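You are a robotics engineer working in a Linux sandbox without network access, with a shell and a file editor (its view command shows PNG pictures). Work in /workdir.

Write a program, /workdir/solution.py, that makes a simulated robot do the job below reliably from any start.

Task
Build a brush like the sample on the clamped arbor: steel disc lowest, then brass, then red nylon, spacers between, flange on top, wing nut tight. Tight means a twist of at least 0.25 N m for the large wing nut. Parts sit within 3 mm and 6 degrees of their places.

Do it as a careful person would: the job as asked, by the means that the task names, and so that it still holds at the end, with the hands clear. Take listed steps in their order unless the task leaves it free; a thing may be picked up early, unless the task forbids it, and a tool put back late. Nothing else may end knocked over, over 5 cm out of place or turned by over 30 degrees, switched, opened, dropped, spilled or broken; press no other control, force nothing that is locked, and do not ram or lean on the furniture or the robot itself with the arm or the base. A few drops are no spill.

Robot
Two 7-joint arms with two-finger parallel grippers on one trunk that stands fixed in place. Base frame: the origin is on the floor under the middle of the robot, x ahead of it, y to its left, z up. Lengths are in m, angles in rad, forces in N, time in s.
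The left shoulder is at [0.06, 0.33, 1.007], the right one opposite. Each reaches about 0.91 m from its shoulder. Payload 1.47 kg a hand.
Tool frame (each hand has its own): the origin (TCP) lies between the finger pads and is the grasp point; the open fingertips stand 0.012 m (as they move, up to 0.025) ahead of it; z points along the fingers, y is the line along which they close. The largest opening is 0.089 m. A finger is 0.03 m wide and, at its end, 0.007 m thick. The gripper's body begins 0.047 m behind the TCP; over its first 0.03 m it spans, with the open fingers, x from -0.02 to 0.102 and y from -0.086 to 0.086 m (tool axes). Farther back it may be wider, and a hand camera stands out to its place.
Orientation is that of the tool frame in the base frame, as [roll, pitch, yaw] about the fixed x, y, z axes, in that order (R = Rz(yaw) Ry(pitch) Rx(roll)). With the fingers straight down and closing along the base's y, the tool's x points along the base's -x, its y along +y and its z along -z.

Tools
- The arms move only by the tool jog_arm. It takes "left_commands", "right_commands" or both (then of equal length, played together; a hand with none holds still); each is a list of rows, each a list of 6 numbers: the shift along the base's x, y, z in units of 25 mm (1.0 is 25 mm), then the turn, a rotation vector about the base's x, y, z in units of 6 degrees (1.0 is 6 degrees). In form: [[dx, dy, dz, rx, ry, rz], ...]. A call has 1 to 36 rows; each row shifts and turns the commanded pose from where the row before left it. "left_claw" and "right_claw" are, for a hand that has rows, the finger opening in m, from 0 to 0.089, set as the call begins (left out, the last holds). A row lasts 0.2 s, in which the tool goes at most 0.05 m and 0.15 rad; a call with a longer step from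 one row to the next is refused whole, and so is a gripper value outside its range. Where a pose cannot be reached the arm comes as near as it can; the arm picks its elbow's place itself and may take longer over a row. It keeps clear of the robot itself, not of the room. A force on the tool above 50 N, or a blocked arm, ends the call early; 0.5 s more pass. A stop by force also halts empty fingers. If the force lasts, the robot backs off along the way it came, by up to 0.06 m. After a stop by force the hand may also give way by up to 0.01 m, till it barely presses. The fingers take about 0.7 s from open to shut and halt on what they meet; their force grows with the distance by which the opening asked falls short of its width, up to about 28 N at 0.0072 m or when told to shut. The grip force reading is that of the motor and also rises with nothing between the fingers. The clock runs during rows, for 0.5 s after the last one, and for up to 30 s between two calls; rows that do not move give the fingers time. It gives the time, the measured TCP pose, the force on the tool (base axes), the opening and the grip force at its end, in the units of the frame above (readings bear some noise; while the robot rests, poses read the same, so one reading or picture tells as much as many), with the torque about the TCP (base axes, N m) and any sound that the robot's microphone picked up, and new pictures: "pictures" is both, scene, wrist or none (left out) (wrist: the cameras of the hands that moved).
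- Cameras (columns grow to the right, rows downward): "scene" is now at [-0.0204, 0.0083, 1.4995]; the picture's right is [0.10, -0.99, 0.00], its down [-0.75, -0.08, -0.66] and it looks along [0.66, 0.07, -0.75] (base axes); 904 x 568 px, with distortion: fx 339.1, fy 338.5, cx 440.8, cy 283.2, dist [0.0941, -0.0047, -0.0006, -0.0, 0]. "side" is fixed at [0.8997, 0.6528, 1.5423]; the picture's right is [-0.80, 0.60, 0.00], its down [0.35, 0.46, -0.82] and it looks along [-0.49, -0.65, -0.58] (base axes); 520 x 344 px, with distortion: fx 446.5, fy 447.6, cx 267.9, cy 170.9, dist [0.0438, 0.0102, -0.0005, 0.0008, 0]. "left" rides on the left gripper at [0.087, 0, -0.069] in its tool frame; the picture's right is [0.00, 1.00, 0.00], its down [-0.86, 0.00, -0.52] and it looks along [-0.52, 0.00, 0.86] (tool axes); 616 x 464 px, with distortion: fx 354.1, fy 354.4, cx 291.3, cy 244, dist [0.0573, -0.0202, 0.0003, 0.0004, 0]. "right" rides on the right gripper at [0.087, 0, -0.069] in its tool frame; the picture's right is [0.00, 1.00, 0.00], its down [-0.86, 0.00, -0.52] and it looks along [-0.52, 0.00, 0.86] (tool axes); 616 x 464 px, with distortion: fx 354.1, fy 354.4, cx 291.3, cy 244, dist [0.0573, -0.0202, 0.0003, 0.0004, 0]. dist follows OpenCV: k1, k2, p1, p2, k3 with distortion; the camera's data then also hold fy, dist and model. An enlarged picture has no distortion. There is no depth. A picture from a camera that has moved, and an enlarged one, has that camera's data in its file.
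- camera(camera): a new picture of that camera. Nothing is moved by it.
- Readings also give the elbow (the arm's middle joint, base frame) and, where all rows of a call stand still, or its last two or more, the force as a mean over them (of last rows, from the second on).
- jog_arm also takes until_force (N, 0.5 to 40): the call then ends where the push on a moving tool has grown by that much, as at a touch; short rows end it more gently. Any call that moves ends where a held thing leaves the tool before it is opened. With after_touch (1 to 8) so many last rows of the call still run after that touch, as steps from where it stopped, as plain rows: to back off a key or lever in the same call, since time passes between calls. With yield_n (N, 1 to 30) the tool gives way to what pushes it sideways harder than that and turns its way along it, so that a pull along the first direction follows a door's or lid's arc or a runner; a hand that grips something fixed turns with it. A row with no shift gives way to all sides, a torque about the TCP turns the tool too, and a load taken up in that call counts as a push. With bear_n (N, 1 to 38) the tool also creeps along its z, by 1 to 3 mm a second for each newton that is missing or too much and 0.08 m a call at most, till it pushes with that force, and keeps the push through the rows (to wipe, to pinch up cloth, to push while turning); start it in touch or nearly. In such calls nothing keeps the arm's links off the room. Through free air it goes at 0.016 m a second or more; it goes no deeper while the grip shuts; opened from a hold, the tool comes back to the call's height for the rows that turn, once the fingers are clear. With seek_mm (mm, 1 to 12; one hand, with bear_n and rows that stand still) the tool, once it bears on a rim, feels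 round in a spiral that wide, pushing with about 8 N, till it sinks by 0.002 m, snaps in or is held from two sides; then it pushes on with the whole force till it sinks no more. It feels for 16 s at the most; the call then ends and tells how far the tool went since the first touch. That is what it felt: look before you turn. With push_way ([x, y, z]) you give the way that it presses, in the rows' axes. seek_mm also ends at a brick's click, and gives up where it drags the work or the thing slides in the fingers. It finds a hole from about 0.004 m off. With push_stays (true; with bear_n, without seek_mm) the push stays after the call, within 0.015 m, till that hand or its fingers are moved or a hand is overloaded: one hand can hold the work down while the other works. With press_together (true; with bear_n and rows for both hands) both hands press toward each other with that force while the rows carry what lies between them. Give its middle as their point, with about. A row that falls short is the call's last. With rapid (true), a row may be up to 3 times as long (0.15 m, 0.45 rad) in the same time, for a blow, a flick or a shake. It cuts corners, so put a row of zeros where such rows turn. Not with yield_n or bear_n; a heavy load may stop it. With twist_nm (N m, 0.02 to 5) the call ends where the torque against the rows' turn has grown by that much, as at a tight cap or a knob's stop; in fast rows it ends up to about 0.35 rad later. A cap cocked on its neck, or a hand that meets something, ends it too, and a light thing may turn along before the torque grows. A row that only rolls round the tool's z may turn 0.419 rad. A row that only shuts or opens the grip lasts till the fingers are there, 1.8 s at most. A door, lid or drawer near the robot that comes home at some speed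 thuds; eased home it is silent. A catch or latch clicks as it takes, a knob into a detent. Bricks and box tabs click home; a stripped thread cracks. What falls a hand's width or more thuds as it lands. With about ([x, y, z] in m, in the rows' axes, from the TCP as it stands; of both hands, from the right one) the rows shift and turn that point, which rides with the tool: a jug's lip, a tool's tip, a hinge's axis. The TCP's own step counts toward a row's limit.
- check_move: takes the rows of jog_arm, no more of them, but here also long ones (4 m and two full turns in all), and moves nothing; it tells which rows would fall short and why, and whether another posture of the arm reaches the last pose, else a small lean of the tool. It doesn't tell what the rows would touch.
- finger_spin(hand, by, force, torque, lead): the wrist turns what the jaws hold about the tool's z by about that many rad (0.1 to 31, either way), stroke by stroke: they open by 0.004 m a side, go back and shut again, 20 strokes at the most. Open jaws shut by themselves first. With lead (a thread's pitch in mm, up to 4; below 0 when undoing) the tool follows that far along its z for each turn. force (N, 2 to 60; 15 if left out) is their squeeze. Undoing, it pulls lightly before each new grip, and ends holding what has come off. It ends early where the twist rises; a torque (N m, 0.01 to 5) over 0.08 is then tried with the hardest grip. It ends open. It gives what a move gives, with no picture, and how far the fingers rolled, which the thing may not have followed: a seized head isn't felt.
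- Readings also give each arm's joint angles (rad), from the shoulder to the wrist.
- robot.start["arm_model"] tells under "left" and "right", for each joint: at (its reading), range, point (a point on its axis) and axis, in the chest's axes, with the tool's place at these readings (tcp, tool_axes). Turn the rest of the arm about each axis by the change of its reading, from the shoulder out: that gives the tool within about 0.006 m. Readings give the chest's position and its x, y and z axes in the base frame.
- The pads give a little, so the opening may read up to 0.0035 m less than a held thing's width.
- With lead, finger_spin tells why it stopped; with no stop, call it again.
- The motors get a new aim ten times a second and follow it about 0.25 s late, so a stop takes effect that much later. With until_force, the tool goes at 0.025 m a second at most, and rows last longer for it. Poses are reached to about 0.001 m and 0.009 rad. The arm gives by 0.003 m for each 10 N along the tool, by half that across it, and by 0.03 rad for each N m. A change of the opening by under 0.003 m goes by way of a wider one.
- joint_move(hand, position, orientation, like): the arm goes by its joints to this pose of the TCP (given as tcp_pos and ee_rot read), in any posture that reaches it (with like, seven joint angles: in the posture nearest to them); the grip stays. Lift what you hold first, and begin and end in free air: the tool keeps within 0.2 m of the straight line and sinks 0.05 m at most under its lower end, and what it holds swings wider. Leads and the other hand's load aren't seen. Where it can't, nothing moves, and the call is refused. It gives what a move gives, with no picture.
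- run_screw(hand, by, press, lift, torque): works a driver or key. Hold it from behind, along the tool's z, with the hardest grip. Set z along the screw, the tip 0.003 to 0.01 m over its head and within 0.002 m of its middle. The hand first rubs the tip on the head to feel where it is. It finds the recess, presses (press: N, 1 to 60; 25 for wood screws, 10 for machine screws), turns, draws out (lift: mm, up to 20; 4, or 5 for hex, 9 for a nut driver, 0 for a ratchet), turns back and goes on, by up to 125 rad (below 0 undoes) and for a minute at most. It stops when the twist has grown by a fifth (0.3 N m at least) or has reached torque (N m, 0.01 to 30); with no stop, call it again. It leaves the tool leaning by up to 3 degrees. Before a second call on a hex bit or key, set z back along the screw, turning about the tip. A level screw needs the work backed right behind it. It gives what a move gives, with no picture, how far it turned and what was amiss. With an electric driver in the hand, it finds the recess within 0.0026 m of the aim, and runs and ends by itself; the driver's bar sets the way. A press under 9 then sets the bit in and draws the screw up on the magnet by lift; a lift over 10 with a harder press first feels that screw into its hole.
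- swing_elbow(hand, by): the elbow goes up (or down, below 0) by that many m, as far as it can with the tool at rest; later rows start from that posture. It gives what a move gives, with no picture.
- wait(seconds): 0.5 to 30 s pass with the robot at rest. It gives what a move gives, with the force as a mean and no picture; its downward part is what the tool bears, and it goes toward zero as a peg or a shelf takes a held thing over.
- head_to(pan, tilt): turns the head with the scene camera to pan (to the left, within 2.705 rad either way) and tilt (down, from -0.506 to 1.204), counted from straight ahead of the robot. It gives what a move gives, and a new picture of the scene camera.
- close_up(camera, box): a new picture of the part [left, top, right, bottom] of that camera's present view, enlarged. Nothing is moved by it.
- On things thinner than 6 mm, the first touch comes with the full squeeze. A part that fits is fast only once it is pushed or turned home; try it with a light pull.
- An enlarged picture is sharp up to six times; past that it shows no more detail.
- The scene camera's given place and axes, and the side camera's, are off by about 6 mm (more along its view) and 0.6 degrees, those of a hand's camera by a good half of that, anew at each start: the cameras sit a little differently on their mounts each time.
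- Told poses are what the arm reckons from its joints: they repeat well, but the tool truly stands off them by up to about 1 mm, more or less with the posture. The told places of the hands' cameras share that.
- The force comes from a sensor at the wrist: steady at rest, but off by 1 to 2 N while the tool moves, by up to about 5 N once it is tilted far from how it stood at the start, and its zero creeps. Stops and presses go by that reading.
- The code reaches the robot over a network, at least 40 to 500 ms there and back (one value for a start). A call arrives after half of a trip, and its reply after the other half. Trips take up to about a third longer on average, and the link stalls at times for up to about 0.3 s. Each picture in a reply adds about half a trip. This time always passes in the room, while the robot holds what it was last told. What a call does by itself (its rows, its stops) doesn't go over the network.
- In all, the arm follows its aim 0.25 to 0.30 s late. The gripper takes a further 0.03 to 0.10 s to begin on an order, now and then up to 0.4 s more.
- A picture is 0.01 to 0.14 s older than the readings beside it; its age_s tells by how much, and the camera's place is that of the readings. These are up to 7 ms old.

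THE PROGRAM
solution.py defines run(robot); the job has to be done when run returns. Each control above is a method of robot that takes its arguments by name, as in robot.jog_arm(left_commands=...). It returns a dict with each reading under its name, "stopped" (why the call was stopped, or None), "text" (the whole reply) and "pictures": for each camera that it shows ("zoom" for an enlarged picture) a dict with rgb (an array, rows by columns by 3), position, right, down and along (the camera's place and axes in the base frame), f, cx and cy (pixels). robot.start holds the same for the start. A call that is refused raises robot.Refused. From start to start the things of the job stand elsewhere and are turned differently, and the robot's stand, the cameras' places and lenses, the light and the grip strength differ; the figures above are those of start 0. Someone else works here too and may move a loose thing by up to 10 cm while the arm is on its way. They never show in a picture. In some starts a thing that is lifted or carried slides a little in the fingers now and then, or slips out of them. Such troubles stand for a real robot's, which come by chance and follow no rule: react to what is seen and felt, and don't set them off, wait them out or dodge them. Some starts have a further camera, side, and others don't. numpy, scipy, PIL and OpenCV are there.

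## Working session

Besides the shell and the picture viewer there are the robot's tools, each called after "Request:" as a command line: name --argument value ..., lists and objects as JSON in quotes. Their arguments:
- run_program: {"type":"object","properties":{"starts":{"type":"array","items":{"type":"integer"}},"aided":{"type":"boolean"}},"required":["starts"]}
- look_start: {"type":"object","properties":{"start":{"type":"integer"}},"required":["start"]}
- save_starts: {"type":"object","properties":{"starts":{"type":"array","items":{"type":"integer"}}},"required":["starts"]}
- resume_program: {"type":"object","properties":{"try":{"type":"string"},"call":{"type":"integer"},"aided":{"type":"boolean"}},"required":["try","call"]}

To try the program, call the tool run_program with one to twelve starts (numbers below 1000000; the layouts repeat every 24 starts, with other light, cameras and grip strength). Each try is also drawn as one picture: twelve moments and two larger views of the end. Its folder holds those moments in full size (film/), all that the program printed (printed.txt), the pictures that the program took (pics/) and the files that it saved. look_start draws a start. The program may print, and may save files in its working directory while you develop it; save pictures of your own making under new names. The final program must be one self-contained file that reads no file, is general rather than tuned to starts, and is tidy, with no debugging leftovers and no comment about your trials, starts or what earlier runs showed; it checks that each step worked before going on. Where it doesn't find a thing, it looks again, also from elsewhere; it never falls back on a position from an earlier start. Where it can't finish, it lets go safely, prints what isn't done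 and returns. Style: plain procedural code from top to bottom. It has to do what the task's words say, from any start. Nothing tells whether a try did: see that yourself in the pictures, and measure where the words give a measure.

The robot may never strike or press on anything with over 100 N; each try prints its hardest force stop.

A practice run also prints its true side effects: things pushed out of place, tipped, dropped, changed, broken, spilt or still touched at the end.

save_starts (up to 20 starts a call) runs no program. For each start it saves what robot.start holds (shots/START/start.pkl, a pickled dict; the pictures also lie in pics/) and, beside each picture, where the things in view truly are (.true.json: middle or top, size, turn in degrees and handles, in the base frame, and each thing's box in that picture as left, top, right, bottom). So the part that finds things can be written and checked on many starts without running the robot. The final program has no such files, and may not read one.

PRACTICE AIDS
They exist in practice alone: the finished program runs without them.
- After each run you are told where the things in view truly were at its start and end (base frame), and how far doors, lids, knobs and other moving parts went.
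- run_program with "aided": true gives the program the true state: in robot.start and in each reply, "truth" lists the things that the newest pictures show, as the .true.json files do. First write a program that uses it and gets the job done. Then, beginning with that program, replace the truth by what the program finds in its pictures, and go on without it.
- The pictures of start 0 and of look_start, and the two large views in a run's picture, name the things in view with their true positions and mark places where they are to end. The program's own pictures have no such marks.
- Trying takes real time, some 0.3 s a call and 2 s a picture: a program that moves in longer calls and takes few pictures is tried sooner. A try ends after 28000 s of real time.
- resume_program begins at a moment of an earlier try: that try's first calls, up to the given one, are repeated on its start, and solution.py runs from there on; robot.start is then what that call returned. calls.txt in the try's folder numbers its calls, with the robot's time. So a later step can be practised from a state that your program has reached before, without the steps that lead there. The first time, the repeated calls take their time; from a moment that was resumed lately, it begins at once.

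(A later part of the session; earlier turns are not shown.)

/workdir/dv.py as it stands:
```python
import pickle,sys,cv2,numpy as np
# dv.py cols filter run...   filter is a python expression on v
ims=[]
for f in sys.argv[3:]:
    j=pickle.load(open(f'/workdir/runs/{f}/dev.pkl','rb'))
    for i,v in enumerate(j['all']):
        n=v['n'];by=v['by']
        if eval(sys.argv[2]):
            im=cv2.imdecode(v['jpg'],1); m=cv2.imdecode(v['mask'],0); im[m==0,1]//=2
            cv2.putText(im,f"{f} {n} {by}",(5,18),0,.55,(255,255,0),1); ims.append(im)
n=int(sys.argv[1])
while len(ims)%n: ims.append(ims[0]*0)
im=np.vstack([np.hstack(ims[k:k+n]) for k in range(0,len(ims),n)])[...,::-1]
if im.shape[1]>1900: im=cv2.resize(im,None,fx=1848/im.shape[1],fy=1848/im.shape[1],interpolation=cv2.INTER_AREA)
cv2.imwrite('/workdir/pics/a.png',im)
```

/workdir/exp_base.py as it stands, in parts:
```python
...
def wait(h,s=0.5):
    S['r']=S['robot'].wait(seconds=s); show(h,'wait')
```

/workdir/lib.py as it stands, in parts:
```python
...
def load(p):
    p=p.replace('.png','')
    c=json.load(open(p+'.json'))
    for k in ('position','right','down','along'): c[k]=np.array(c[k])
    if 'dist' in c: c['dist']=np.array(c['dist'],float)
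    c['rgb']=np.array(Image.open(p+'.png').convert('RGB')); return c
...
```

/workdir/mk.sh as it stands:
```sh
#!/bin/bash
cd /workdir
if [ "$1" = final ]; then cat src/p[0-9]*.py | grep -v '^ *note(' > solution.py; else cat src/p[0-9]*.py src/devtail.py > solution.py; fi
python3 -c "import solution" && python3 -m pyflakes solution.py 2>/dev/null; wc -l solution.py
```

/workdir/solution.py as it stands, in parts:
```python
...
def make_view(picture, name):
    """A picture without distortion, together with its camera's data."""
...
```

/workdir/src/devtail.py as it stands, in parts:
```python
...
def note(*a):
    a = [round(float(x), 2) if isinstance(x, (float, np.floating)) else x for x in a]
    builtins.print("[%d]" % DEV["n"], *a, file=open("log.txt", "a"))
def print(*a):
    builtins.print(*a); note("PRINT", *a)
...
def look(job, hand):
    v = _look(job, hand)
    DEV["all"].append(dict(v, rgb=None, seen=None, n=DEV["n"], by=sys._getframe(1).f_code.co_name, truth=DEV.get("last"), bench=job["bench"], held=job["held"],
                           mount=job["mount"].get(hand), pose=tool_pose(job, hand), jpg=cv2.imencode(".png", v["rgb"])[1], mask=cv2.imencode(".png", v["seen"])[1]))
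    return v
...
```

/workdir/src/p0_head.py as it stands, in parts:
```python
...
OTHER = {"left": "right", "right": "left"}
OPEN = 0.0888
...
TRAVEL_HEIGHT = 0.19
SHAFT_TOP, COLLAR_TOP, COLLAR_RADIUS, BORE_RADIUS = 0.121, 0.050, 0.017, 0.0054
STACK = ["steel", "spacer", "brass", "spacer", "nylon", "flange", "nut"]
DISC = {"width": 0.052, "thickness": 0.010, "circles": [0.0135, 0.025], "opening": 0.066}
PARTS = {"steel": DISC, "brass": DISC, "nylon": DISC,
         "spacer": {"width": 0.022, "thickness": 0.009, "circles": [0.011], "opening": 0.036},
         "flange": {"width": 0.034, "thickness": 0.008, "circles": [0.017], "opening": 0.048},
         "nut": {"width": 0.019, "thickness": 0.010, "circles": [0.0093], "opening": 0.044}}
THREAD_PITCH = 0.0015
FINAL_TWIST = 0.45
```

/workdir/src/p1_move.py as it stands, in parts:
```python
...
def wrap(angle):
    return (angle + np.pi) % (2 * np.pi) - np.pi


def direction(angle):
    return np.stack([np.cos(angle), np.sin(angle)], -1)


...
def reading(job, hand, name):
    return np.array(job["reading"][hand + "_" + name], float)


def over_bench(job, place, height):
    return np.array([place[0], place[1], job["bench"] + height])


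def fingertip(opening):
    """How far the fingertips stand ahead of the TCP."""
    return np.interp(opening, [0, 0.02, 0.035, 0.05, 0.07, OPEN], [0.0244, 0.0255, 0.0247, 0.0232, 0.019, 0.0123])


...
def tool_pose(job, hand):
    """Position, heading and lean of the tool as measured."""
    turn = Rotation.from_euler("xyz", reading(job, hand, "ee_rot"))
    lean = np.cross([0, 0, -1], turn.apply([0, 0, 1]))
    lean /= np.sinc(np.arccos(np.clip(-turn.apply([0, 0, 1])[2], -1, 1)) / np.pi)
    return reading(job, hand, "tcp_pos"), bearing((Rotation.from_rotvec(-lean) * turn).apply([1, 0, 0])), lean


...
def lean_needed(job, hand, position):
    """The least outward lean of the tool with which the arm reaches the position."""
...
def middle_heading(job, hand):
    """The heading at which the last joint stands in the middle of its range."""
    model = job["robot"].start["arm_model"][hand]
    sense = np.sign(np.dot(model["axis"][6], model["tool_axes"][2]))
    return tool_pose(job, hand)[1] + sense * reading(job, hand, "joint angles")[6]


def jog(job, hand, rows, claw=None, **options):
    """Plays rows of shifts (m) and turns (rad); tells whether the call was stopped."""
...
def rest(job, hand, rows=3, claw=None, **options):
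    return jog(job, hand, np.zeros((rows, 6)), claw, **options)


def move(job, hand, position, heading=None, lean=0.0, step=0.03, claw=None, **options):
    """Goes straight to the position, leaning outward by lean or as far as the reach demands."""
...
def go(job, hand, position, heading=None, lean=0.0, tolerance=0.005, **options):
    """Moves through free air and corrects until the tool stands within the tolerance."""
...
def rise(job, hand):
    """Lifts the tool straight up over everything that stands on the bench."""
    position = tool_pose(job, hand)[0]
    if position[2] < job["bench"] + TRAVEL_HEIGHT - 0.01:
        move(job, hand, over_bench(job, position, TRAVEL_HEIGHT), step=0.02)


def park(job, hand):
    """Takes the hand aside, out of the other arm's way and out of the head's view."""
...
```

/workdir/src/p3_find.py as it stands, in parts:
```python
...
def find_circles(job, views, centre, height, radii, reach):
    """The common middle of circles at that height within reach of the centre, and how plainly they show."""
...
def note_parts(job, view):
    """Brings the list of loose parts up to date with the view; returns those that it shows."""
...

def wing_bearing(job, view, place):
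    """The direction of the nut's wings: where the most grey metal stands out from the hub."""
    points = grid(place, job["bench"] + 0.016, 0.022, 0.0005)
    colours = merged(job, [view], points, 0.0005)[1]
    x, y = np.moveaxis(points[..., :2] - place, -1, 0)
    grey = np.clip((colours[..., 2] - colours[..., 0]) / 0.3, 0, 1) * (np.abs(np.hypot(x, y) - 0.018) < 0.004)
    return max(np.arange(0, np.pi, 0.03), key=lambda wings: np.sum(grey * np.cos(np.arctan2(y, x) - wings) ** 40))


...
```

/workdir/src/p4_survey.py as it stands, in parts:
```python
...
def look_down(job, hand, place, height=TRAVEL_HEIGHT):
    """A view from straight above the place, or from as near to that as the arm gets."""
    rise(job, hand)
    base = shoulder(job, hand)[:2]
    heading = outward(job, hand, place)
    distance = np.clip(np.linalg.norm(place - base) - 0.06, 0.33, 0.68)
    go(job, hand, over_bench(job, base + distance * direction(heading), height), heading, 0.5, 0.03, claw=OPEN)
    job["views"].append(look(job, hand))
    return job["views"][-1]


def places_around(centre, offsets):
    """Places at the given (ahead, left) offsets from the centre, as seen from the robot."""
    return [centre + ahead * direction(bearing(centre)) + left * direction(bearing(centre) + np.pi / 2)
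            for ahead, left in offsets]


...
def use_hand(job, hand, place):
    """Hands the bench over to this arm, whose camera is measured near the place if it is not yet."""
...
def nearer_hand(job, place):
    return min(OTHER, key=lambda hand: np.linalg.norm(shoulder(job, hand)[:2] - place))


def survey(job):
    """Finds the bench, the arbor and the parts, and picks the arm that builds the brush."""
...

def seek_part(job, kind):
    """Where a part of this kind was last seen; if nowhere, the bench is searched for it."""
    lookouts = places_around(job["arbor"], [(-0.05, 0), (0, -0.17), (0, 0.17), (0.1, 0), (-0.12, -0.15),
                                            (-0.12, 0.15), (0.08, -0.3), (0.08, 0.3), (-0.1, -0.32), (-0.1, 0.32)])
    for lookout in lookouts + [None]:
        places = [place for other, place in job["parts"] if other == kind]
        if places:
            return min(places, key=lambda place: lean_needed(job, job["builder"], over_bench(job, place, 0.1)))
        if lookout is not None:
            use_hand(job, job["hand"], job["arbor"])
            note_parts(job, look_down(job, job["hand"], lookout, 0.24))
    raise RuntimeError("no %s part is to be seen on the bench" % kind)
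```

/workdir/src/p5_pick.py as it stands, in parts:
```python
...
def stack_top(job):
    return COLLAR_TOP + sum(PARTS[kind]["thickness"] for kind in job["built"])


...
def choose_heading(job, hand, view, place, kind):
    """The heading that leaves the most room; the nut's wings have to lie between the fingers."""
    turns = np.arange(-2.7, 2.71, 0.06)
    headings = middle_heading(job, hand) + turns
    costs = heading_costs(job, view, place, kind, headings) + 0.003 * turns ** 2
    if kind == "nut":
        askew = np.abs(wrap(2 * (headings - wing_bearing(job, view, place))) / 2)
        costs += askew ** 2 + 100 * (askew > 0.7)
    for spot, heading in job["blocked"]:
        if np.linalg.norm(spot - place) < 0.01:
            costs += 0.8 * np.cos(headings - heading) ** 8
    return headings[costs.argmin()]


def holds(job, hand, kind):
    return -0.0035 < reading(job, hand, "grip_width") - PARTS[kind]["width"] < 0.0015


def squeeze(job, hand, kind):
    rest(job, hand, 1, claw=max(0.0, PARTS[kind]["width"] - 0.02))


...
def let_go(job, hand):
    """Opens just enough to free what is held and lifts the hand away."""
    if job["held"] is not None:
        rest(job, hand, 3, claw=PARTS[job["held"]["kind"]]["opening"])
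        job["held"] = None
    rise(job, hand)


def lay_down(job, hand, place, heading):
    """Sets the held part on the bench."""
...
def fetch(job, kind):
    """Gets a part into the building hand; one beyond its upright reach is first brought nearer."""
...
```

View /workdir/pics/a.png

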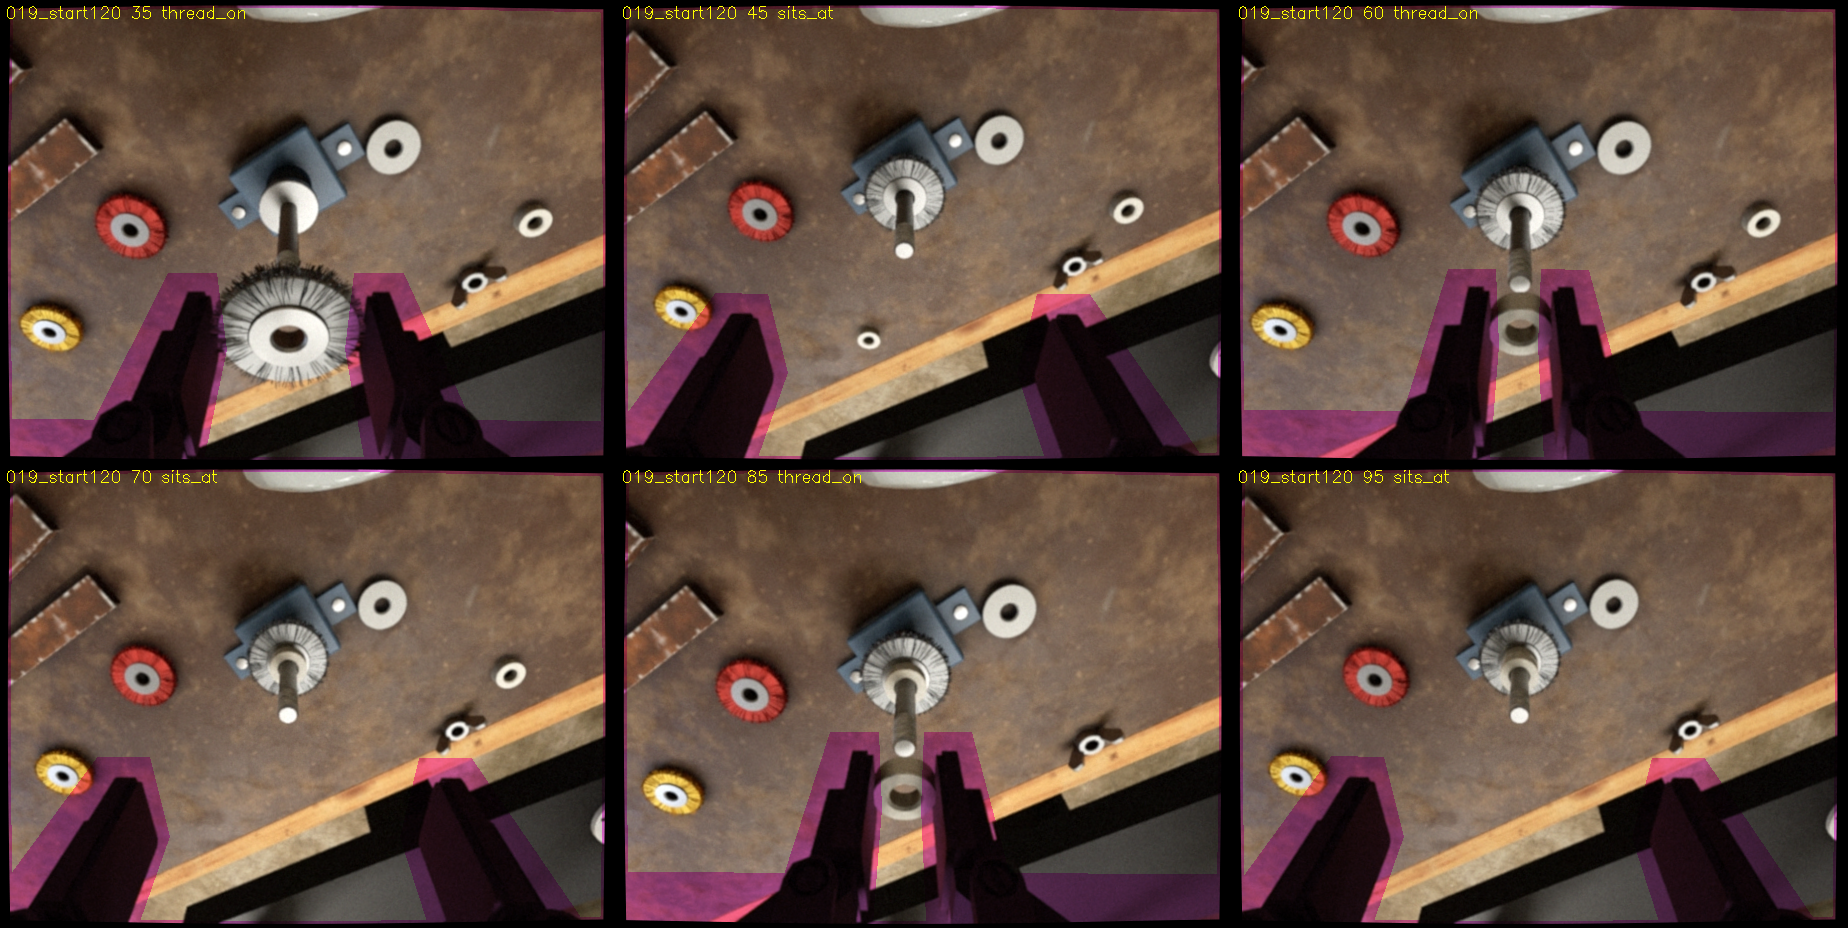

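```bash
cd /workdir/src && python3 - <<'EOF'
s=open('p3_find.py').read()
s=s.replace('def wing_bearing(job, view, place):','def wing_bearing(job, view, place, foot):')
s=s.replace('job["bench"] + 0.016, 0.022, 0.0005)','job["bench"] + foot + 0.016, 0.022, 0.0005)').replace('- 0.018) < 0.004)','- 0.018) < 0.003)')
open('p3_find.py','w').write(s)
s=open('p5_pick.py').read()
s=s.replace('wing_bearing(job, view, place))','wing_bearing(job, view, place, 0.0))')
open('p5_pick.py','w').write(s)
s=open('p4_survey.py').read()
s=s.replace('np.linalg.norm(place - base) - 0.06, 0.33','np.linalg.norm(place - base) - 0.045, 0.33')
a=s.index('def seek_part')
s=s[:a]+'''def seek_part(job, kind):
    """Where a part of this kind was last seen; if nowhere, both hands search the bench for it."""
    lookouts = places_around(job["arbor"], [(-0.05, 0), (0, -0.17), (0, 0.17), (0.1, 0), (-0.12, -0.15),
                                            (-0.12, 0.15), (0.08, -0.3), (0.08, 0.3), (-0.1, -0.32), (-0.1, 0.32)])
    searches = [(job["builder"], lookout) for lookout in lookouts]
    searches += [(hand, lookout) for hand in OTHER for lookout in lookouts if hand == nearer_hand(job, lookout)]
    while not any(other == kind for other, _ in job["parts"]):
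        if not searches:
            raise LookupError("no %s part is to be seen on the bench" % kind)
        hand, lookout = searches.pop(0)
        use_hand(job, hand, lookout)
        note_parts(job, look_down(job, hand, lookout, 0.24))
    return min((place for other, place in job["parts"] if other == kind),
               key=lambda place: lean_needed(job, job["builder"], over_bench(job, place, 0.1)))
'''
open('p4_survey.py','w').write(s)
EOF
cat > p6_build.py <<'EOF'


# ---------------------------------------------------------------- building

def held_foot(job, hand):
    """The height of the held part's underside."""
    return tool_pose(job, hand)[0][2] - job["held"]["depth"] - job["bench"]


def thread_on(job, hand):
    """Brings the held part's bore over the shaft and lowers the part until it rests."""
    kind, depth = job["held"]["kind"], job["held"]["depth"]
    part = PARTS[kind]
    go(job, hand, over_bench(job, job["arbor"], TRAVEL_HEIGHT), middle_heading(job, hand))
    heading = middle_heading(job, hand)
    go(job, hand, over_bench(job, job["arbor"], SHAFT_TOP + depth + 0.017), heading)

    position = tool_pose(job, hand)[0]
    bore, plainness = find_circles(job, [look(job, hand)], position, held_foot(job, hand) + part["thickness"],
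                                   [BORE_RADIUS] + part["circles"], 0.012)
    note("held", kind, (bore - position[:2]) @ np.array([direction(heading), direction(heading + np.pi / 2)]).T * 1000, plainness, depth * 1000)
    if plainness < 0.3 or not holds(job, hand, kind):
        raise RuntimeError("the %s part does not sit straight in the fingers" % kind)

    place = job["arbor"] - (bore - position[:2])
    go(job, hand, over_bench(job, place, SHAFT_TOP + depth + 0.007), heading, tolerance=0.0007)
    seat = SHAFT_TOP - 0.006 if kind == "nut" else stack_top(job)
    move(job, hand, over_bench(job, place, SHAFT_TOP + depth - 0.012), heading, step=0.0015, until_force=4)
    for _ in range(3):
        if held_foot(job, hand) < SHAFT_TOP - 0.0035 and holds(job, hand, kind):
            move(job, hand, over_bench(job, tool_pose(job, hand)[0], seat + depth - 0.004), heading, step=0.003, until_force=4)
        note("seat", kind, (held_foot(job, hand) - seat) * 1000)
        if held_foot(job, hand) < seat + 0.0025 or not holds(job, hand, kind):
            return
        rest(job, hand, 4, bear_n=4, seek_mm=5)
        note("seek", (tool_pose(job, hand)[0][:2] - place) @ np.array([direction(heading), direction(heading + np.pi / 2)]).T * 1000, (held_foot(job, hand) - seat) * 1000)
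        if held_foot(job, hand) < seat + 0.0025:
            return
        if held_foot(job, hand) > SHAFT_TOP - 0.0035:
            raise RuntimeError("the %s part does not go onto the shaft" % kind)


def feel_top(job, hand, heading):
    """Presses lightly on the stack, a fingertip on either side of the shaft; returns the stack's height."""
    opening = 0.014
    tip = fingertip(opening)
    rise(job, hand)
    go(job, hand, over_bench(job, job["arbor"], TRAVEL_HEIGHT), heading, claw=opening)
    go(job, hand, over_bench(job, job["arbor"], SHAFT_TOP + tip + 0.025), heading, tolerance=0.0007)
    move(job, hand, over_bench(job, job["arbor"], stack_top(job) + tip + 0.001), heading, step=0.003, until_force=4)
    height = tool_pose(job, hand)[0][2] - tip - job["bench"]
    note("felt", (height - stack_top(job)) * 1000)
    rise(job, hand)
    return height


def recover(job):
    """Leaves whatever the working hand still holds where it is safe, and lifts the hand."""
    hand, held = job["hand"], job["held"]
    if held is not None and holds(job, hand, held["kind"]):
        on_shaft = np.linalg.norm(tool_pose(job, hand)[0][:2] - job["arbor"]) < 0.02
        if not (on_shaft and held_foot(job, hand) < SHAFT_TOP - 0.0035):
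            rise(job, hand)
            lay_down(job, hand, held["from"], held["heading"])
    elif held is None and reading(job, hand, "gripper_force") > 5:
        rest(job, hand, 3, claw=min(reading(job, hand, "grip_width") + 0.014, OPEN))
    let_go(job, hand)


def put_on(job, kind):
    """One try at bringing a part from the bench onto the shaft."""
    try:
        fetch(job, kind)
        thread_on(job, job["builder"])
        let_go(job, job["builder"])
    except RuntimeError as setback:
        print("Setback:", setback)
        recover(job)
    use_hand(job, job["builder"], job["arbor"])


def add_part(job, kind):
    """Puts a disc, a spacer or the flange on, until the stack has grown by its thickness."""
    hand = job["builder"]
    for _ in range(8):
        put_on(job, kind)
        growth = feel_top(job, hand, middle_heading(job, hand)) - stack_top(job)
        if abs(growth - PARTS[kind]["thickness"]) < 0.003:
            job["built"].append(kind)
            return
        if growth > 0.005:
            raise RuntimeError("the %s part does not lie flat on the stack" % kind)
    raise RuntimeError("the %s part could not be put on" % kind)


# ---------------------------------------------------------------- the wing nut

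def feel_nut(job, hand):
    """The height of the nut's foot on the shaft, or None; the hand is left above it, in line with its wings."""
    view = look_down(job, hand, job["arbor"])
    wings = wing_bearing(job, view, job["arbor"], stack_top(job) + 0.005)
    go(job, hand, over_bench(job, job["arbor"], TRAVEL_HEIGHT))
    middle = middle_heading(job, hand)
    note("wings", np.degrees(wings))
    foot = feel_top(job, hand, middle + wrap(2 * (wings - middle - 1)) / 2 + 1) - PARTS["nut"]["thickness"]
    return foot if foot > stack_top(job) - 0.004 else None


def regrip_nut(job, hand, foot, heading):
    """Opens past the wings, turns the hand to the heading and grips the hub, centred on the shaft."""
    rest(job, hand, 1, claw=0.062)
    go(job, hand, over_bench(job, job["arbor"], foot + NUT_DEPTH), heading, tolerance=0.0006)
    squeeze(job, hand, "nut")
    if not holds(job, hand, "nut"):
        raise RuntimeError("the fingers did not close on the nut's hub")


def turn_nut(job, hand, angle, drop=0.0, pause=0, **options):
    """Turns the gripped nut clockwise; tells whether the turn was stopped."""
    count = int(abs(angle) / 0.2) + 1
    return jog(job, hand, [[0, 0, -drop / count, 0, 0, -angle / count]] * count + [[0] * 6] * pause, **options)


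def run_nut_down(job, hand, foot):
    """Screws the nut down by half turns, pressing it into the thread at first, until it meets the flange."""
    middle = middle_heading(job, hand)
    for stroke in range(26):
        turn = wrap(tool_pose(job, hand)[1] - middle)
        turn += np.pi * (turn < -0.6)
        regrip_nut(job, hand, foot, middle + turn)
        angle = turn + 0.85
        if stroke < 3 and foot > SHAFT_TOP - 0.009:
            turn_nut(job, hand, angle, bear_n=4)
            foot -= THREAD_PITCH * angle / (2 * np.pi)
            note("pressed", (foot - stack_top(job)) * 1000, (tool_pose(job, hand)[0][2] - NUT_DEPTH - job["bench"] - stack_top(job)) * 1000)
            continue
        drop = min(THREAD_PITCH * angle / (2 * np.pi), foot - stack_top(job) + 0.0005)
        stopped = turn_nut(job, hand, angle, drop, twist_nm=0.12)
        foot -= drop
        note("stroke", (foot - stack_top(job)) * 1000, stopped)
        if stopped and foot < stack_top(job) + 0.003:
            return
    raise RuntimeError("the wing nut does not come down onto the flange")


def tighten_nut(job, hand):
    """Turns on in small steps until the twist, averaged over the last of them, is well past tight."""
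    twists, middle = [], middle_heading(job, hand)
    while len(twists) < 4 or np.mean(twists[-4:]) < FINAL_TWIST:
        if len(twists) > 120:
            raise RuntimeError("the wing nut does not get tight")
        position, heading, _ = tool_pose(job, hand)
        if wrap(heading - middle) < -2.7:
            regrip_nut(job, hand, position[2] - NUT_DEPTH - job["bench"], heading + np.pi)
        turn_nut(job, hand, 0.06, pause=3)
        twists.append(reading(job, hand, "ft_torque")[2])
    note("twists", np.round(twists, 2))
    turn_nut(job, hand, -0.14, pause=2)
    rest(job, hand, 1, claw=0.062)
    rise(job, hand)


def add_nut(job):
    """Sets the wing nut on the shaft and screws it on, until it is tight and sits on the flange."""
    hand, foot, tight = job["builder"], None, False
    for _ in range(10):
        if foot is None:
            put_on(job, "nut")
        else:
            try:
                rest(job, hand, 1, claw=0.062)
                move(job, hand, over_bench(job, job["arbor"], foot + NUT_DEPTH + 0.002), step=0.005, until_force=4)
                run_nut_down(job, hand, foot)
                tighten_nut(job, hand)
                tight = True
            except RuntimeError as setback:
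                print("Setback:", setback)
                recover(job)
        foot = feel_nut(job, hand)
        if tight and foot is not None and foot < stack_top(job) + 0.003:
            job["built"].append("nut")
            return
    raise RuntimeError("the wing nut could not be screwed on")


def run(robot):
    job = {"robot": robot, "reading": robot.start, "hand": None, "views": [], "mount": {}, "bench_for": {},
           "parts": [], "blocked": [], "held": None, "built": []}
    try:
        survey(job)
        for kind in STACK:
            add_part(job, kind)
        add_nut(job)
        print("The brush is built and its wing nut is tight.")
    except (RuntimeError, LookupError, robot.Refused) as failure:
        print("Not done: %s. Still missing: %s." % (failure, ", ".join((STACK + ["tight nut"])[len(job["built"]):])))
    try:
        if job["hand"] is not None:
            recover(job)
            park(job, job["hand"])
    except (RuntimeError, robot.Refused) as failure:
        print("The hand could not be taken clear:", failure)
EOF
sed -i 's/"nylon", "flange", "nut"\]/"nylon", "flange"]/; s/^THREAD_PITCH = 0.0015/THREAD_PITCH, NUT_DEPTH = 0.0015, 0.028/' p0_head.py; cd .. && ./mk.sh
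```

```text
914 solution.py
```

Request:
run_program --starts '[120,138]' --aided true

```text
start 120: the program ran to its end; ended at 759 s after 346 calls; force stops 0; side effects: none; picture: runs/020_start120/film.png
truly, at the start (base frame, m): steel brush disc middle [0.479, -0.029, 0.855], turned -123.0 degrees; arbor spacer middle [0.475, -0.191, 0.854], turned -98.0 degrees; brass brush disc middle [0.593, 0.186, 0.855], turned -115.0 degrees; arbor spacer middle [0.469, 0.062, 0.854], turned -167.0 degrees; nylon brush disc middle [0.626, 0.055, 0.855], turned -12.0 degrees; clamping flange middle [0.578, -0.128, 0.854], turned -118.0 degrees; large wing nut middle [0.447, -0.138, 0.861], turned -74.0 degrees; mounted brush sample middle [0.558, -0.319, 0.915], turned -76.0 degrees
truly, at the end (base frame, m): steel brush disc middle [0.595, -0.06, 0.905], turned 180.0 degrees; arbor spacer middle [0.595, -0.06, 0.933], turned -44.0 degrees; brass brush disc middle [0.595, -0.06, 0.924], turned 7.0 degrees; arbor spacer middle [0.595, -0.06, 0.914], turned 161.0 degrees; nylon brush disc middle [0.595, -0.06, 0.943], turned -48.0 degrees; clamping flange middle [0.595, -0.06, 0.952], turned -18.0 degrees; large wing nut middle [0.595, -0.06, 0.967], turned -86.0 degrees; mounted brush sample middle [0.558, -0.319, 0.915], turned -76.0 degrees
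truly, parts that move: wire wheel switch turns from 0 (shut) to 35 (open) degrees: -0 at the start, -0 to -0 on the way, -0 at the end; wire wheel turns from 0 (shut) to 360 (open) degrees: 0 at the start, 0 to 0 on the way, 0 at the end
Setback: the brass part no longer lies under the hand
Setback: the left arm was stopped on its way
The brush is built and its wing nut is tight.

start 138: the program ran to its end; ended at 797 s after 343 calls; force stops 0; side effects: none; picture: runs/020_start138/film.png
truly, at the start (base frame, m): steel brush disc middle [0.614, 0.165, 0.855], turned -120.0 degrees; arbor spacer middle [0.564, -0.031, 0.854], turned -86.0 degrees; brass brush disc middle [0.691, 0.314, 0.855], turned -103.0 degrees; arbor spacer middle [0.584, 0.318, 0.854], turned -15.0 degrees; nylon brush disc middle [0.702, 0.194, 0.855], turned 75.0 degrees; clamping flange middle [0.685, -0.039, 0.854], turned -73.0 degrees; large wing nut middle [0.626, 0.049, 0.861], turned -96.0 degrees; mounted brush sample middle [0.695, -0.176, 0.915], turned -100.0 degrees
truly, at the end (base frame, m): steel brush disc middle [0.695, 0.09, 0.905], turned -116.0 degrees; arbor spacer middle [0.695, 0.09, 0.914], turned -99.0 degrees; brass brush disc middle [0.695, 0.09, 0.924], turned -169.0 degrees; arbor spacer middle [0.695, 0.09, 0.933], turned -28.0 degrees; nylon brush disc middle [0.695, 0.09, 0.943], turned 7.0 degrees; clamping flange middle [0.695, 0.09, 0.952], turned -120.0 degrees; large wing nut middle [0.656, 0.048, 0.857], turned -91.0 degrees
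truly, parts that move: wire wheel switch turns from 0 (shut) to 35 (open) degrees: -0 at the start, -0 to -0 on the way, -0 at the end; wire wheel turns from 0 (shut) to 360 (open) degrees: 0 at the start, 0 to 0 on the way, 0 at the end
Setback: the nylon part does not sit straight in the fingers
Setback: the flange part lies beyond the left arm's reach
Setback: the nut part does not sit straight in the fingers
Not done: no nut part is to be seen on the bench. Still missing: tight nut.
```

```bash
cd /workdir && cat runs/020_start120/log.txt | cut -c1-200 | tr '\n' ';'; echo; echo; cat runs/020_start138/log.txt | tr '\n' ';'; echo; grep -h "stopped" runs/020_start1*/moves.txt | grep -v "as much as was asked" | cut -c1-330
python3 dv.py 4 '(by in("thread_on",) and "138" in f) or ("120" in f and by=="take" and n<110 and n>60)' 020_start120 020_start138
```

```text
[20] survey left 850.27 [593.87 -59.52] ['spacer', 'brass', 'steel', 'nylon', 'flange', 'spacer'];[35] held steel [-0.34 -0.43] 0.55 24.04;[38] seat steel 0.09;[43] felt 9.76;[59] held spacer [-1.15 -0.5 ] 0.48 26.7;[64] seat spacer -0.67;[71] felt 8.76;[78] PRINT Setback: the brass part no longer lies under the hand;[83] felt 1.56;[101] held brass [-2.79 -0.57] 0.67 24.34;[104] seat brass -0.11;[111] felt 9.86;[127] held spacer [-1.52 -0.38] 0.48 26.6;[133] seat spacer -0.67;[140] felt 8.96;[156] held nylon [ 5.25 -1.15] 0.6 23.74;[158] seat nylon 38.09;[159] seek [ 5.62 -1.13] 5.29;[160] seat nylon 5.29;[161] seek [5.62 0.03] 5.49;[162] seat nylon 5.49;[163] seek [ 5.63 -0.19] 5.39;[171] felt 9.66;[189] held flange [-0.9  -0.98] 0.57 26.5;[192] seat flange -0.77;[197] felt 7.86;[211] PRINT Setback: the left arm was stopped on its way;[215] wings 101.41;[218] felt 0.46;[236] held nut [-0.48 -1.27] 0.31 27.1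;[239] seat nut -0.77;[244] wings 132.35;[248] felt 18.46;[257] pressed 8.32 8.63;[262] pressed 7.57 7.33;[267] pressed 6.82 6.13;[274] stroke 6.07 False;[279] stroke 5.32 False;[284] stroke 4.57 False;[288] stroke 3.82 False;[293] stroke 3.07 False;[298] stroke 2.32 False;[304] stroke 1.57 False;[311] stroke 0.82 False;[315] stroke 0.07 False;[322] stroke -0.5 True;[335] twists [0.15 0.14 0.13 0.15 0.13 0.23 0.24 0.31 0.37 0.41 0.42 0.57 0.56];[341] wings 92.82;[344] felt 9.46;[345] PRINT The brush is built and its wing nut is tight.;

[20] survey left 850.53 [694.62  89.99] ['brass', 'spacer', 'nylon', 'nut', 'steel', 'flange', 'spacer'];[35] held steel [0.27 0.63] 0.54 24.14;[39] seat steel -0.47;[45] felt 9.3;[61] held spacer [-0.69  0.31] 0.59 26.6;[66] seat spacer 47.47;[67] seek [ 0.97 -0.49] -0.93;[72] felt 8.2;[88] held brass [0.18 0.  ] 0.62 24.34;[91] seat brass 49.63;[92] seek [ 1.44 -0.37] -0.87;[99] felt 9.2;[115] held spacer [0.26 0.35] 0.56 26.3;[118] seat spacer 39.07;[119] seek [ 2.29 -0.25] -0.53;[124] felt 8.2;[140] held nylon [2.48 5.43] 0.05 23.74;[140] PRINT Setback: the nylon part does not sit straight in the fingers;[148] felt 0.1;[166] held nylon [-1.4   0.09] 0.68 24.04;[170] seat nylon -0.67;[175] felt 9.5;[219] PRINT Setback: the flange part lies beyond the left arm's reach;[225] felt 0.2;[261] held flange [0.1  0.14] 0.62 26.5;[267] seat flange -1.03;[272] felt 7.4;[289] held nut [8.88 7.68] 0.0 26.3;[289] PRINT Setback: the nut part does not sit straight in the fingers;[294] wings 132.35;[300] felt 1.5;[342] PRINT Not done: no nut part is to be seen on the bench. Still missing: tight nut.;
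159 thread_on l 346.8 [0.5942, -0.0597, 0.9673] [-3.14, -0.007, -0.547] F [-0.5, 0.3, 0.5] Tz 0.0 w 0.0499 q7 -0.033 {'bear_n': 4, 'seek_mm': 5} ['the left tool went since the first touch: [0.0042, -0.0034, -0.0328]', 'stopped in row 4 (left hand): it sank and bears again, or is held from two sides; the commanded pose is now the
161 thread_on l 355.2 [0.5948, -0.0587, 0.9675] [3.131, -0.016, -0.557] F [-1.1, -0.3, 0.8] Tz 0.0 w 0.0499 q7 -0.047 {'bear_n': 4, 'seek_mm': 5} ['the left tool went since the first touch: [0.0004, 0.001, 0.0001]', 'stopped in row 4 (left hand): it sank and bears again, or is held from two sides; the commanded pose is now the m
163 thread_on l 364.8 [0.5947, -0.0589, 0.9674] [3.138, -0.007, -0.559] F [-0.9, 0.7, 0.0] Tz 0.0 w 0.0499 q7 -0.042 {'bear_n': 4, 'seek_mm': 5} ['the left tool went since the first touch: [-0.0001, 0.0001, 0.0]', 'stopped in row 4 (left hand): it sank and bears again, or is held from two sides; the commanded pose is now the mea
211 move l 460.6 [0.5936, -0.0588, 1.0396] [3.141, -0.012, -0.864] F [-1.0, 0.3, -0.4] Tz 0.0 w 0.0 q7 -0.274 {} ['heard: thud', 'stopped in row 8 (left hand): the held thing left the tool; the commanded pose is now the measured one']
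322 run_nut_down l 714.8 [0.5951, -0.0597, 0.9838] [3.14, -0.004, -1.224] F [-0.2, 1.6, -1.0] Tz -0.12 w 0.0185 q7 -0.579 {'twist_nm': 0.12} ['stopped in row 16 (left hand): the torque grew by the amount asked; the commanded pose is now the measured one']
67 thread_on l 156.2 [0.6961, 0.0889, 0.9362] [-3.138, 0.003, -0.19] F [0.1, -0.3, 0.2] Tz 0.02 w 0.022 q7 -0.075 {'bear_n': 4, 'seek_mm': 5} ['the left tool went since the first touch: [0.0004, -0.0002, -0.0408]', 'stopped in row 4 (left hand): it sank and bears again, or is held from two sides; the commanded pose is now the me
92 thread_on l 218.0 [0.6958, 0.0894, 0.943] [3.14, -0.003, -0.182] F [-0.2, -0.1, 0.5] Tz 0.01 w 0.0513 q7 -0.066 {'bear_n': 4, 'seek_mm': 5} ['the left tool went since the first touch: [0.0013, -0.001, -0.0511]', 'stopped in row 4 (left hand): it sank and bears again, or is held from two sides; the commanded pose is now the me
119 thread_on l 284.9 [0.6965, 0.089, 0.9553] [-3.141, 0.005, -0.197] F [-1.1, -0.2, 1.2] Tz 0.01 w 0.0212 q7 -0.04 {'bear_n': 4, 'seek_mm': 5} ['the left tool went since the first touch: [0.0012, -0.0001, 0.0]', 'stopped in row 4 (left hand): it sank and bears again, or is held from two sides; the commanded pose is now the meas
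137 move l 326.4 [0.7027, 0.1949, 1.0398] [-3.138, 0.002, 1.103] F [0.1, -0.5, -0.2] Tz 0.01 w 0.0325 q7 1.133 {} ['heard: thud', 'stopped in row 11 (left hand): the held thing left the tool; the commanded pose is now the measured one']
208 move r 478.9 [0.6845, -0.0381, 0.9743] [3.089, 0.037, 2.641] F [0.2, -0.6, -0.6] Tz 0.0 w 0.0145 q7 -2.079 {} ['stopped in row 7 (right hand): the held thing left the tool; the commanded pose is now the measured one']
286 move l 675.5 [0.6251, 0.0487, 0.9728] [3.14, -0.003, -1.932] F [1.0, 0.3, -0.9] Tz 0.0 w 0.0 q7 -1.548 {} ['stopped in row 7 (left hand): the held thing left the tool; the commanded pose is now the measured one']
```

View /workdir/pics/a.png

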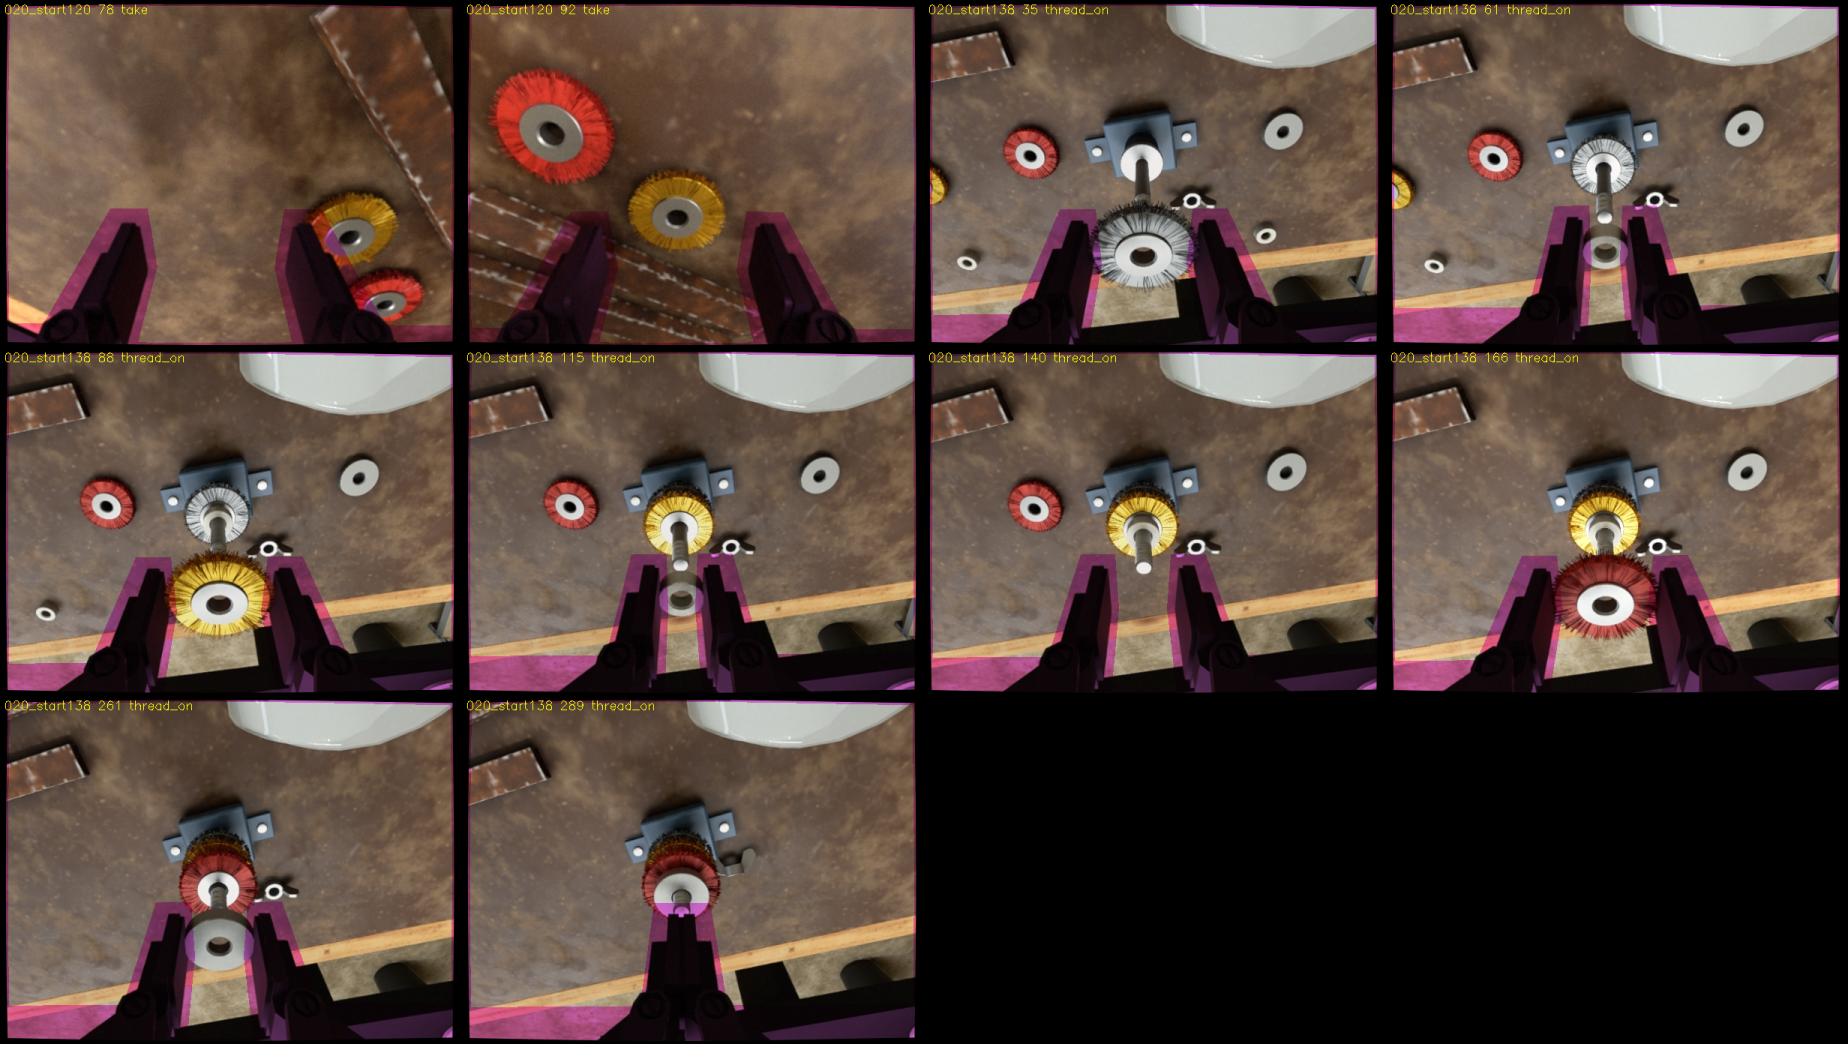

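```bash
cd /workdir && python3 - <<'EOF'
import pickle
j=pickle.load(open('runs/020_start138/dev.pkl','rb'))
print([t for t in j['all'][-8]['truth'] if 'wing' in t['name']], j['mount'])
EOF
cat > src/x_common.py <<'EOF'


import pickle
np.set_printoptions(precision=4, suppress=True, linewidth=200)
def note(*a): pass
def resumed(robot, run):
    j = pickle.load(open("/workdir/runs/%s/dev.pkl" % run, "rb")) if False else STATE
    class R:
        def __getattr__(self, n): return j["start"] if n == "start" else getattr(robot, n)
    job = dict(j, robot=R(), reading=robot.wait(seconds=.5), views=[], held=None)
    return job
def tr(job, name="wing"):
    return [(t["centre"], t["yaw"], t["tilt"]) for t in job["reading"].get("truth", []) if name in t["name"]]
def st(job, h, tag=""):
    r = job["reading"]; print(tag, r[h + "_tcp_pos"], r[h + "_force"], r[h + "_grip_width"], r[h + "_gripper_force"], tr(job), r["stopped"] and r["stopped"][:50])
EOF
cat > mkx.sh <<'EOF'
#!/bin/bash
# mkx.sh run  < experiment code
cd /workdir
cat src/p[0-9]*.py src/x_common.py > solution.py
python3 - "$1" >> solution.py <<'PY'
import pickle,sys,base64
j=pickle.load(open(f'/workdir/runs/{sys.argv[1]}/dev.pkl','rb')); j.pop('all'); j['start'].pop('truth',None); j['start'].pop('text',None)
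print("import base64\nSTATE = pickle.loads(base64.b64decode(%r))"%base64.b64encode(pickle.dumps(j)))
PY
cat >> solution.py
python3 -c "import solution"
EOF
chmod +x mkx.sh; ./mkx.sh 020_start138 <<'EOF'
def run(robot):
    job=resumed(robot,""); h="left"
    rise(job,h)
    v=look_down(job,h,np.array([.656,.048])); pickle.dump(v,open("top.pkl","wb"))
    r=robot.close_up(camera=h,box=[240,190,360,280]); pickle.dump(make_view(r["pictures"]["zoom"],h),open("zoom.pkl","wb")); print([t for t in r["truth"] if "wing" in t["name"]])
    go(job,h,over_bench(job,(.64,.03),.17),np.radians(-100))
    r=robot.close_up(camera=h,box=[200,130,400,280]); pickle.dump(make_view(r["pictures"]["zoom"],h),open("zoom2.pkl","wb"))
EOF
```

```text
[{'name': 'large wing nut', 'centre': [0.656, 0.048, 0.857], 'size': [0.047, 0.019, 0.022], 'yaw': -91.0, 'tilt': 121, 'foot_top_z': [0.844, 0.871]}] {'left': array([-0.00066496, -0.0017507 , -0.00617874,  0.00313871,  0.00545466,
        0.00505326]), 'right': array([-0.00116135,  0.00163113, -0.00421436, -0.00653368,  0.00046007,
        0.00457142])}
```

Request:
resume_program --try "020_start138" --call 301 --aided true

```text
start 138: the program ran to its end; ended at 717 s after 6 calls; force stops 0; side effects: none; picture: runs/021_start138/film.png
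truly, at the start (base frame, m): steel brush disc middle [0.614, 0.165, 0.855], turned -120.0 degrees; arbor spacer middle [0.564, -0.031, 0.854], turned -86.0 degrees; brass brush disc middle [0.691, 0.314, 0.855], turned -103.0 degrees; arbor spacer middle [0.584, 0.318, 0.854], turned -15.0 degrees; nylon brush disc middle [0.702, 0.194, 0.855], turned 75.0 degrees; clamping flange middle [0.685, -0.039, 0.854], turned -73.0 degrees; large wing nut middle [0.626, 0.049, 0.861], turned -96.0 degrees; mounted brush sample middle [0.695, -0.176, 0.915], turned -100.0 degrees
truly, at the end (base frame, m): steel brush disc middle [0.695, 0.09, 0.905], turned -116.0 degrees; arbor spacer middle [0.695, 0.09, 0.914], turned -99.0 degrees; brass brush disc middle [0.695, 0.09, 0.924], turned -169.0 degrees; arbor spacer middle [0.695, 0.09, 0.933], turned -28.0 degrees; nylon brush disc middle [0.695, 0.09, 0.943], turned 7.0 degrees; clamping flange middle [0.695, 0.09, 0.952], turned -120.0 degrees; large wing nut middle [0.656, 0.048, 0.857], turned -91.0 degrees; safety goggles middle [0.83, -0.02, 0.887], turned -90.0 degrees; mounted brush sample middle [0.695, -0.176, 0.915], turned -100.0 degrees; wire wheel switch middle [0.917, 0.062, 0.885], turned to -0.0 degrees (shut 0.0, open 35.0); steel bar middle [0.79, 0.28, 0.856], turned -90.0 degrees; steel bar middle [0.84, 0.28, 0.856], turned -87.0 degrees; wire wheel middle [1.0, 0.151, 0.98], turned to 0.0 degrees (shut 0.0, open 360.0)
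truly, parts that move: wire wheel switch turns from 0 (shut) to 35 (open) degrees: -0 at the start, -0 to -0 on the way, -0 at the end; wire wheel turns from 0 (shut) to 360 (open) degrees: 0 at the start, 0 to 0 on the way, 0 at the end
[{'name': 'large wing nut', 'centre': [0.656, 0.048, 0.857], 'size': [0.047, 0.019, 0.022], 'yaw': -91.0, 'tilt': 121, 'foot_top_z': [0.844, 0.871]}]
```

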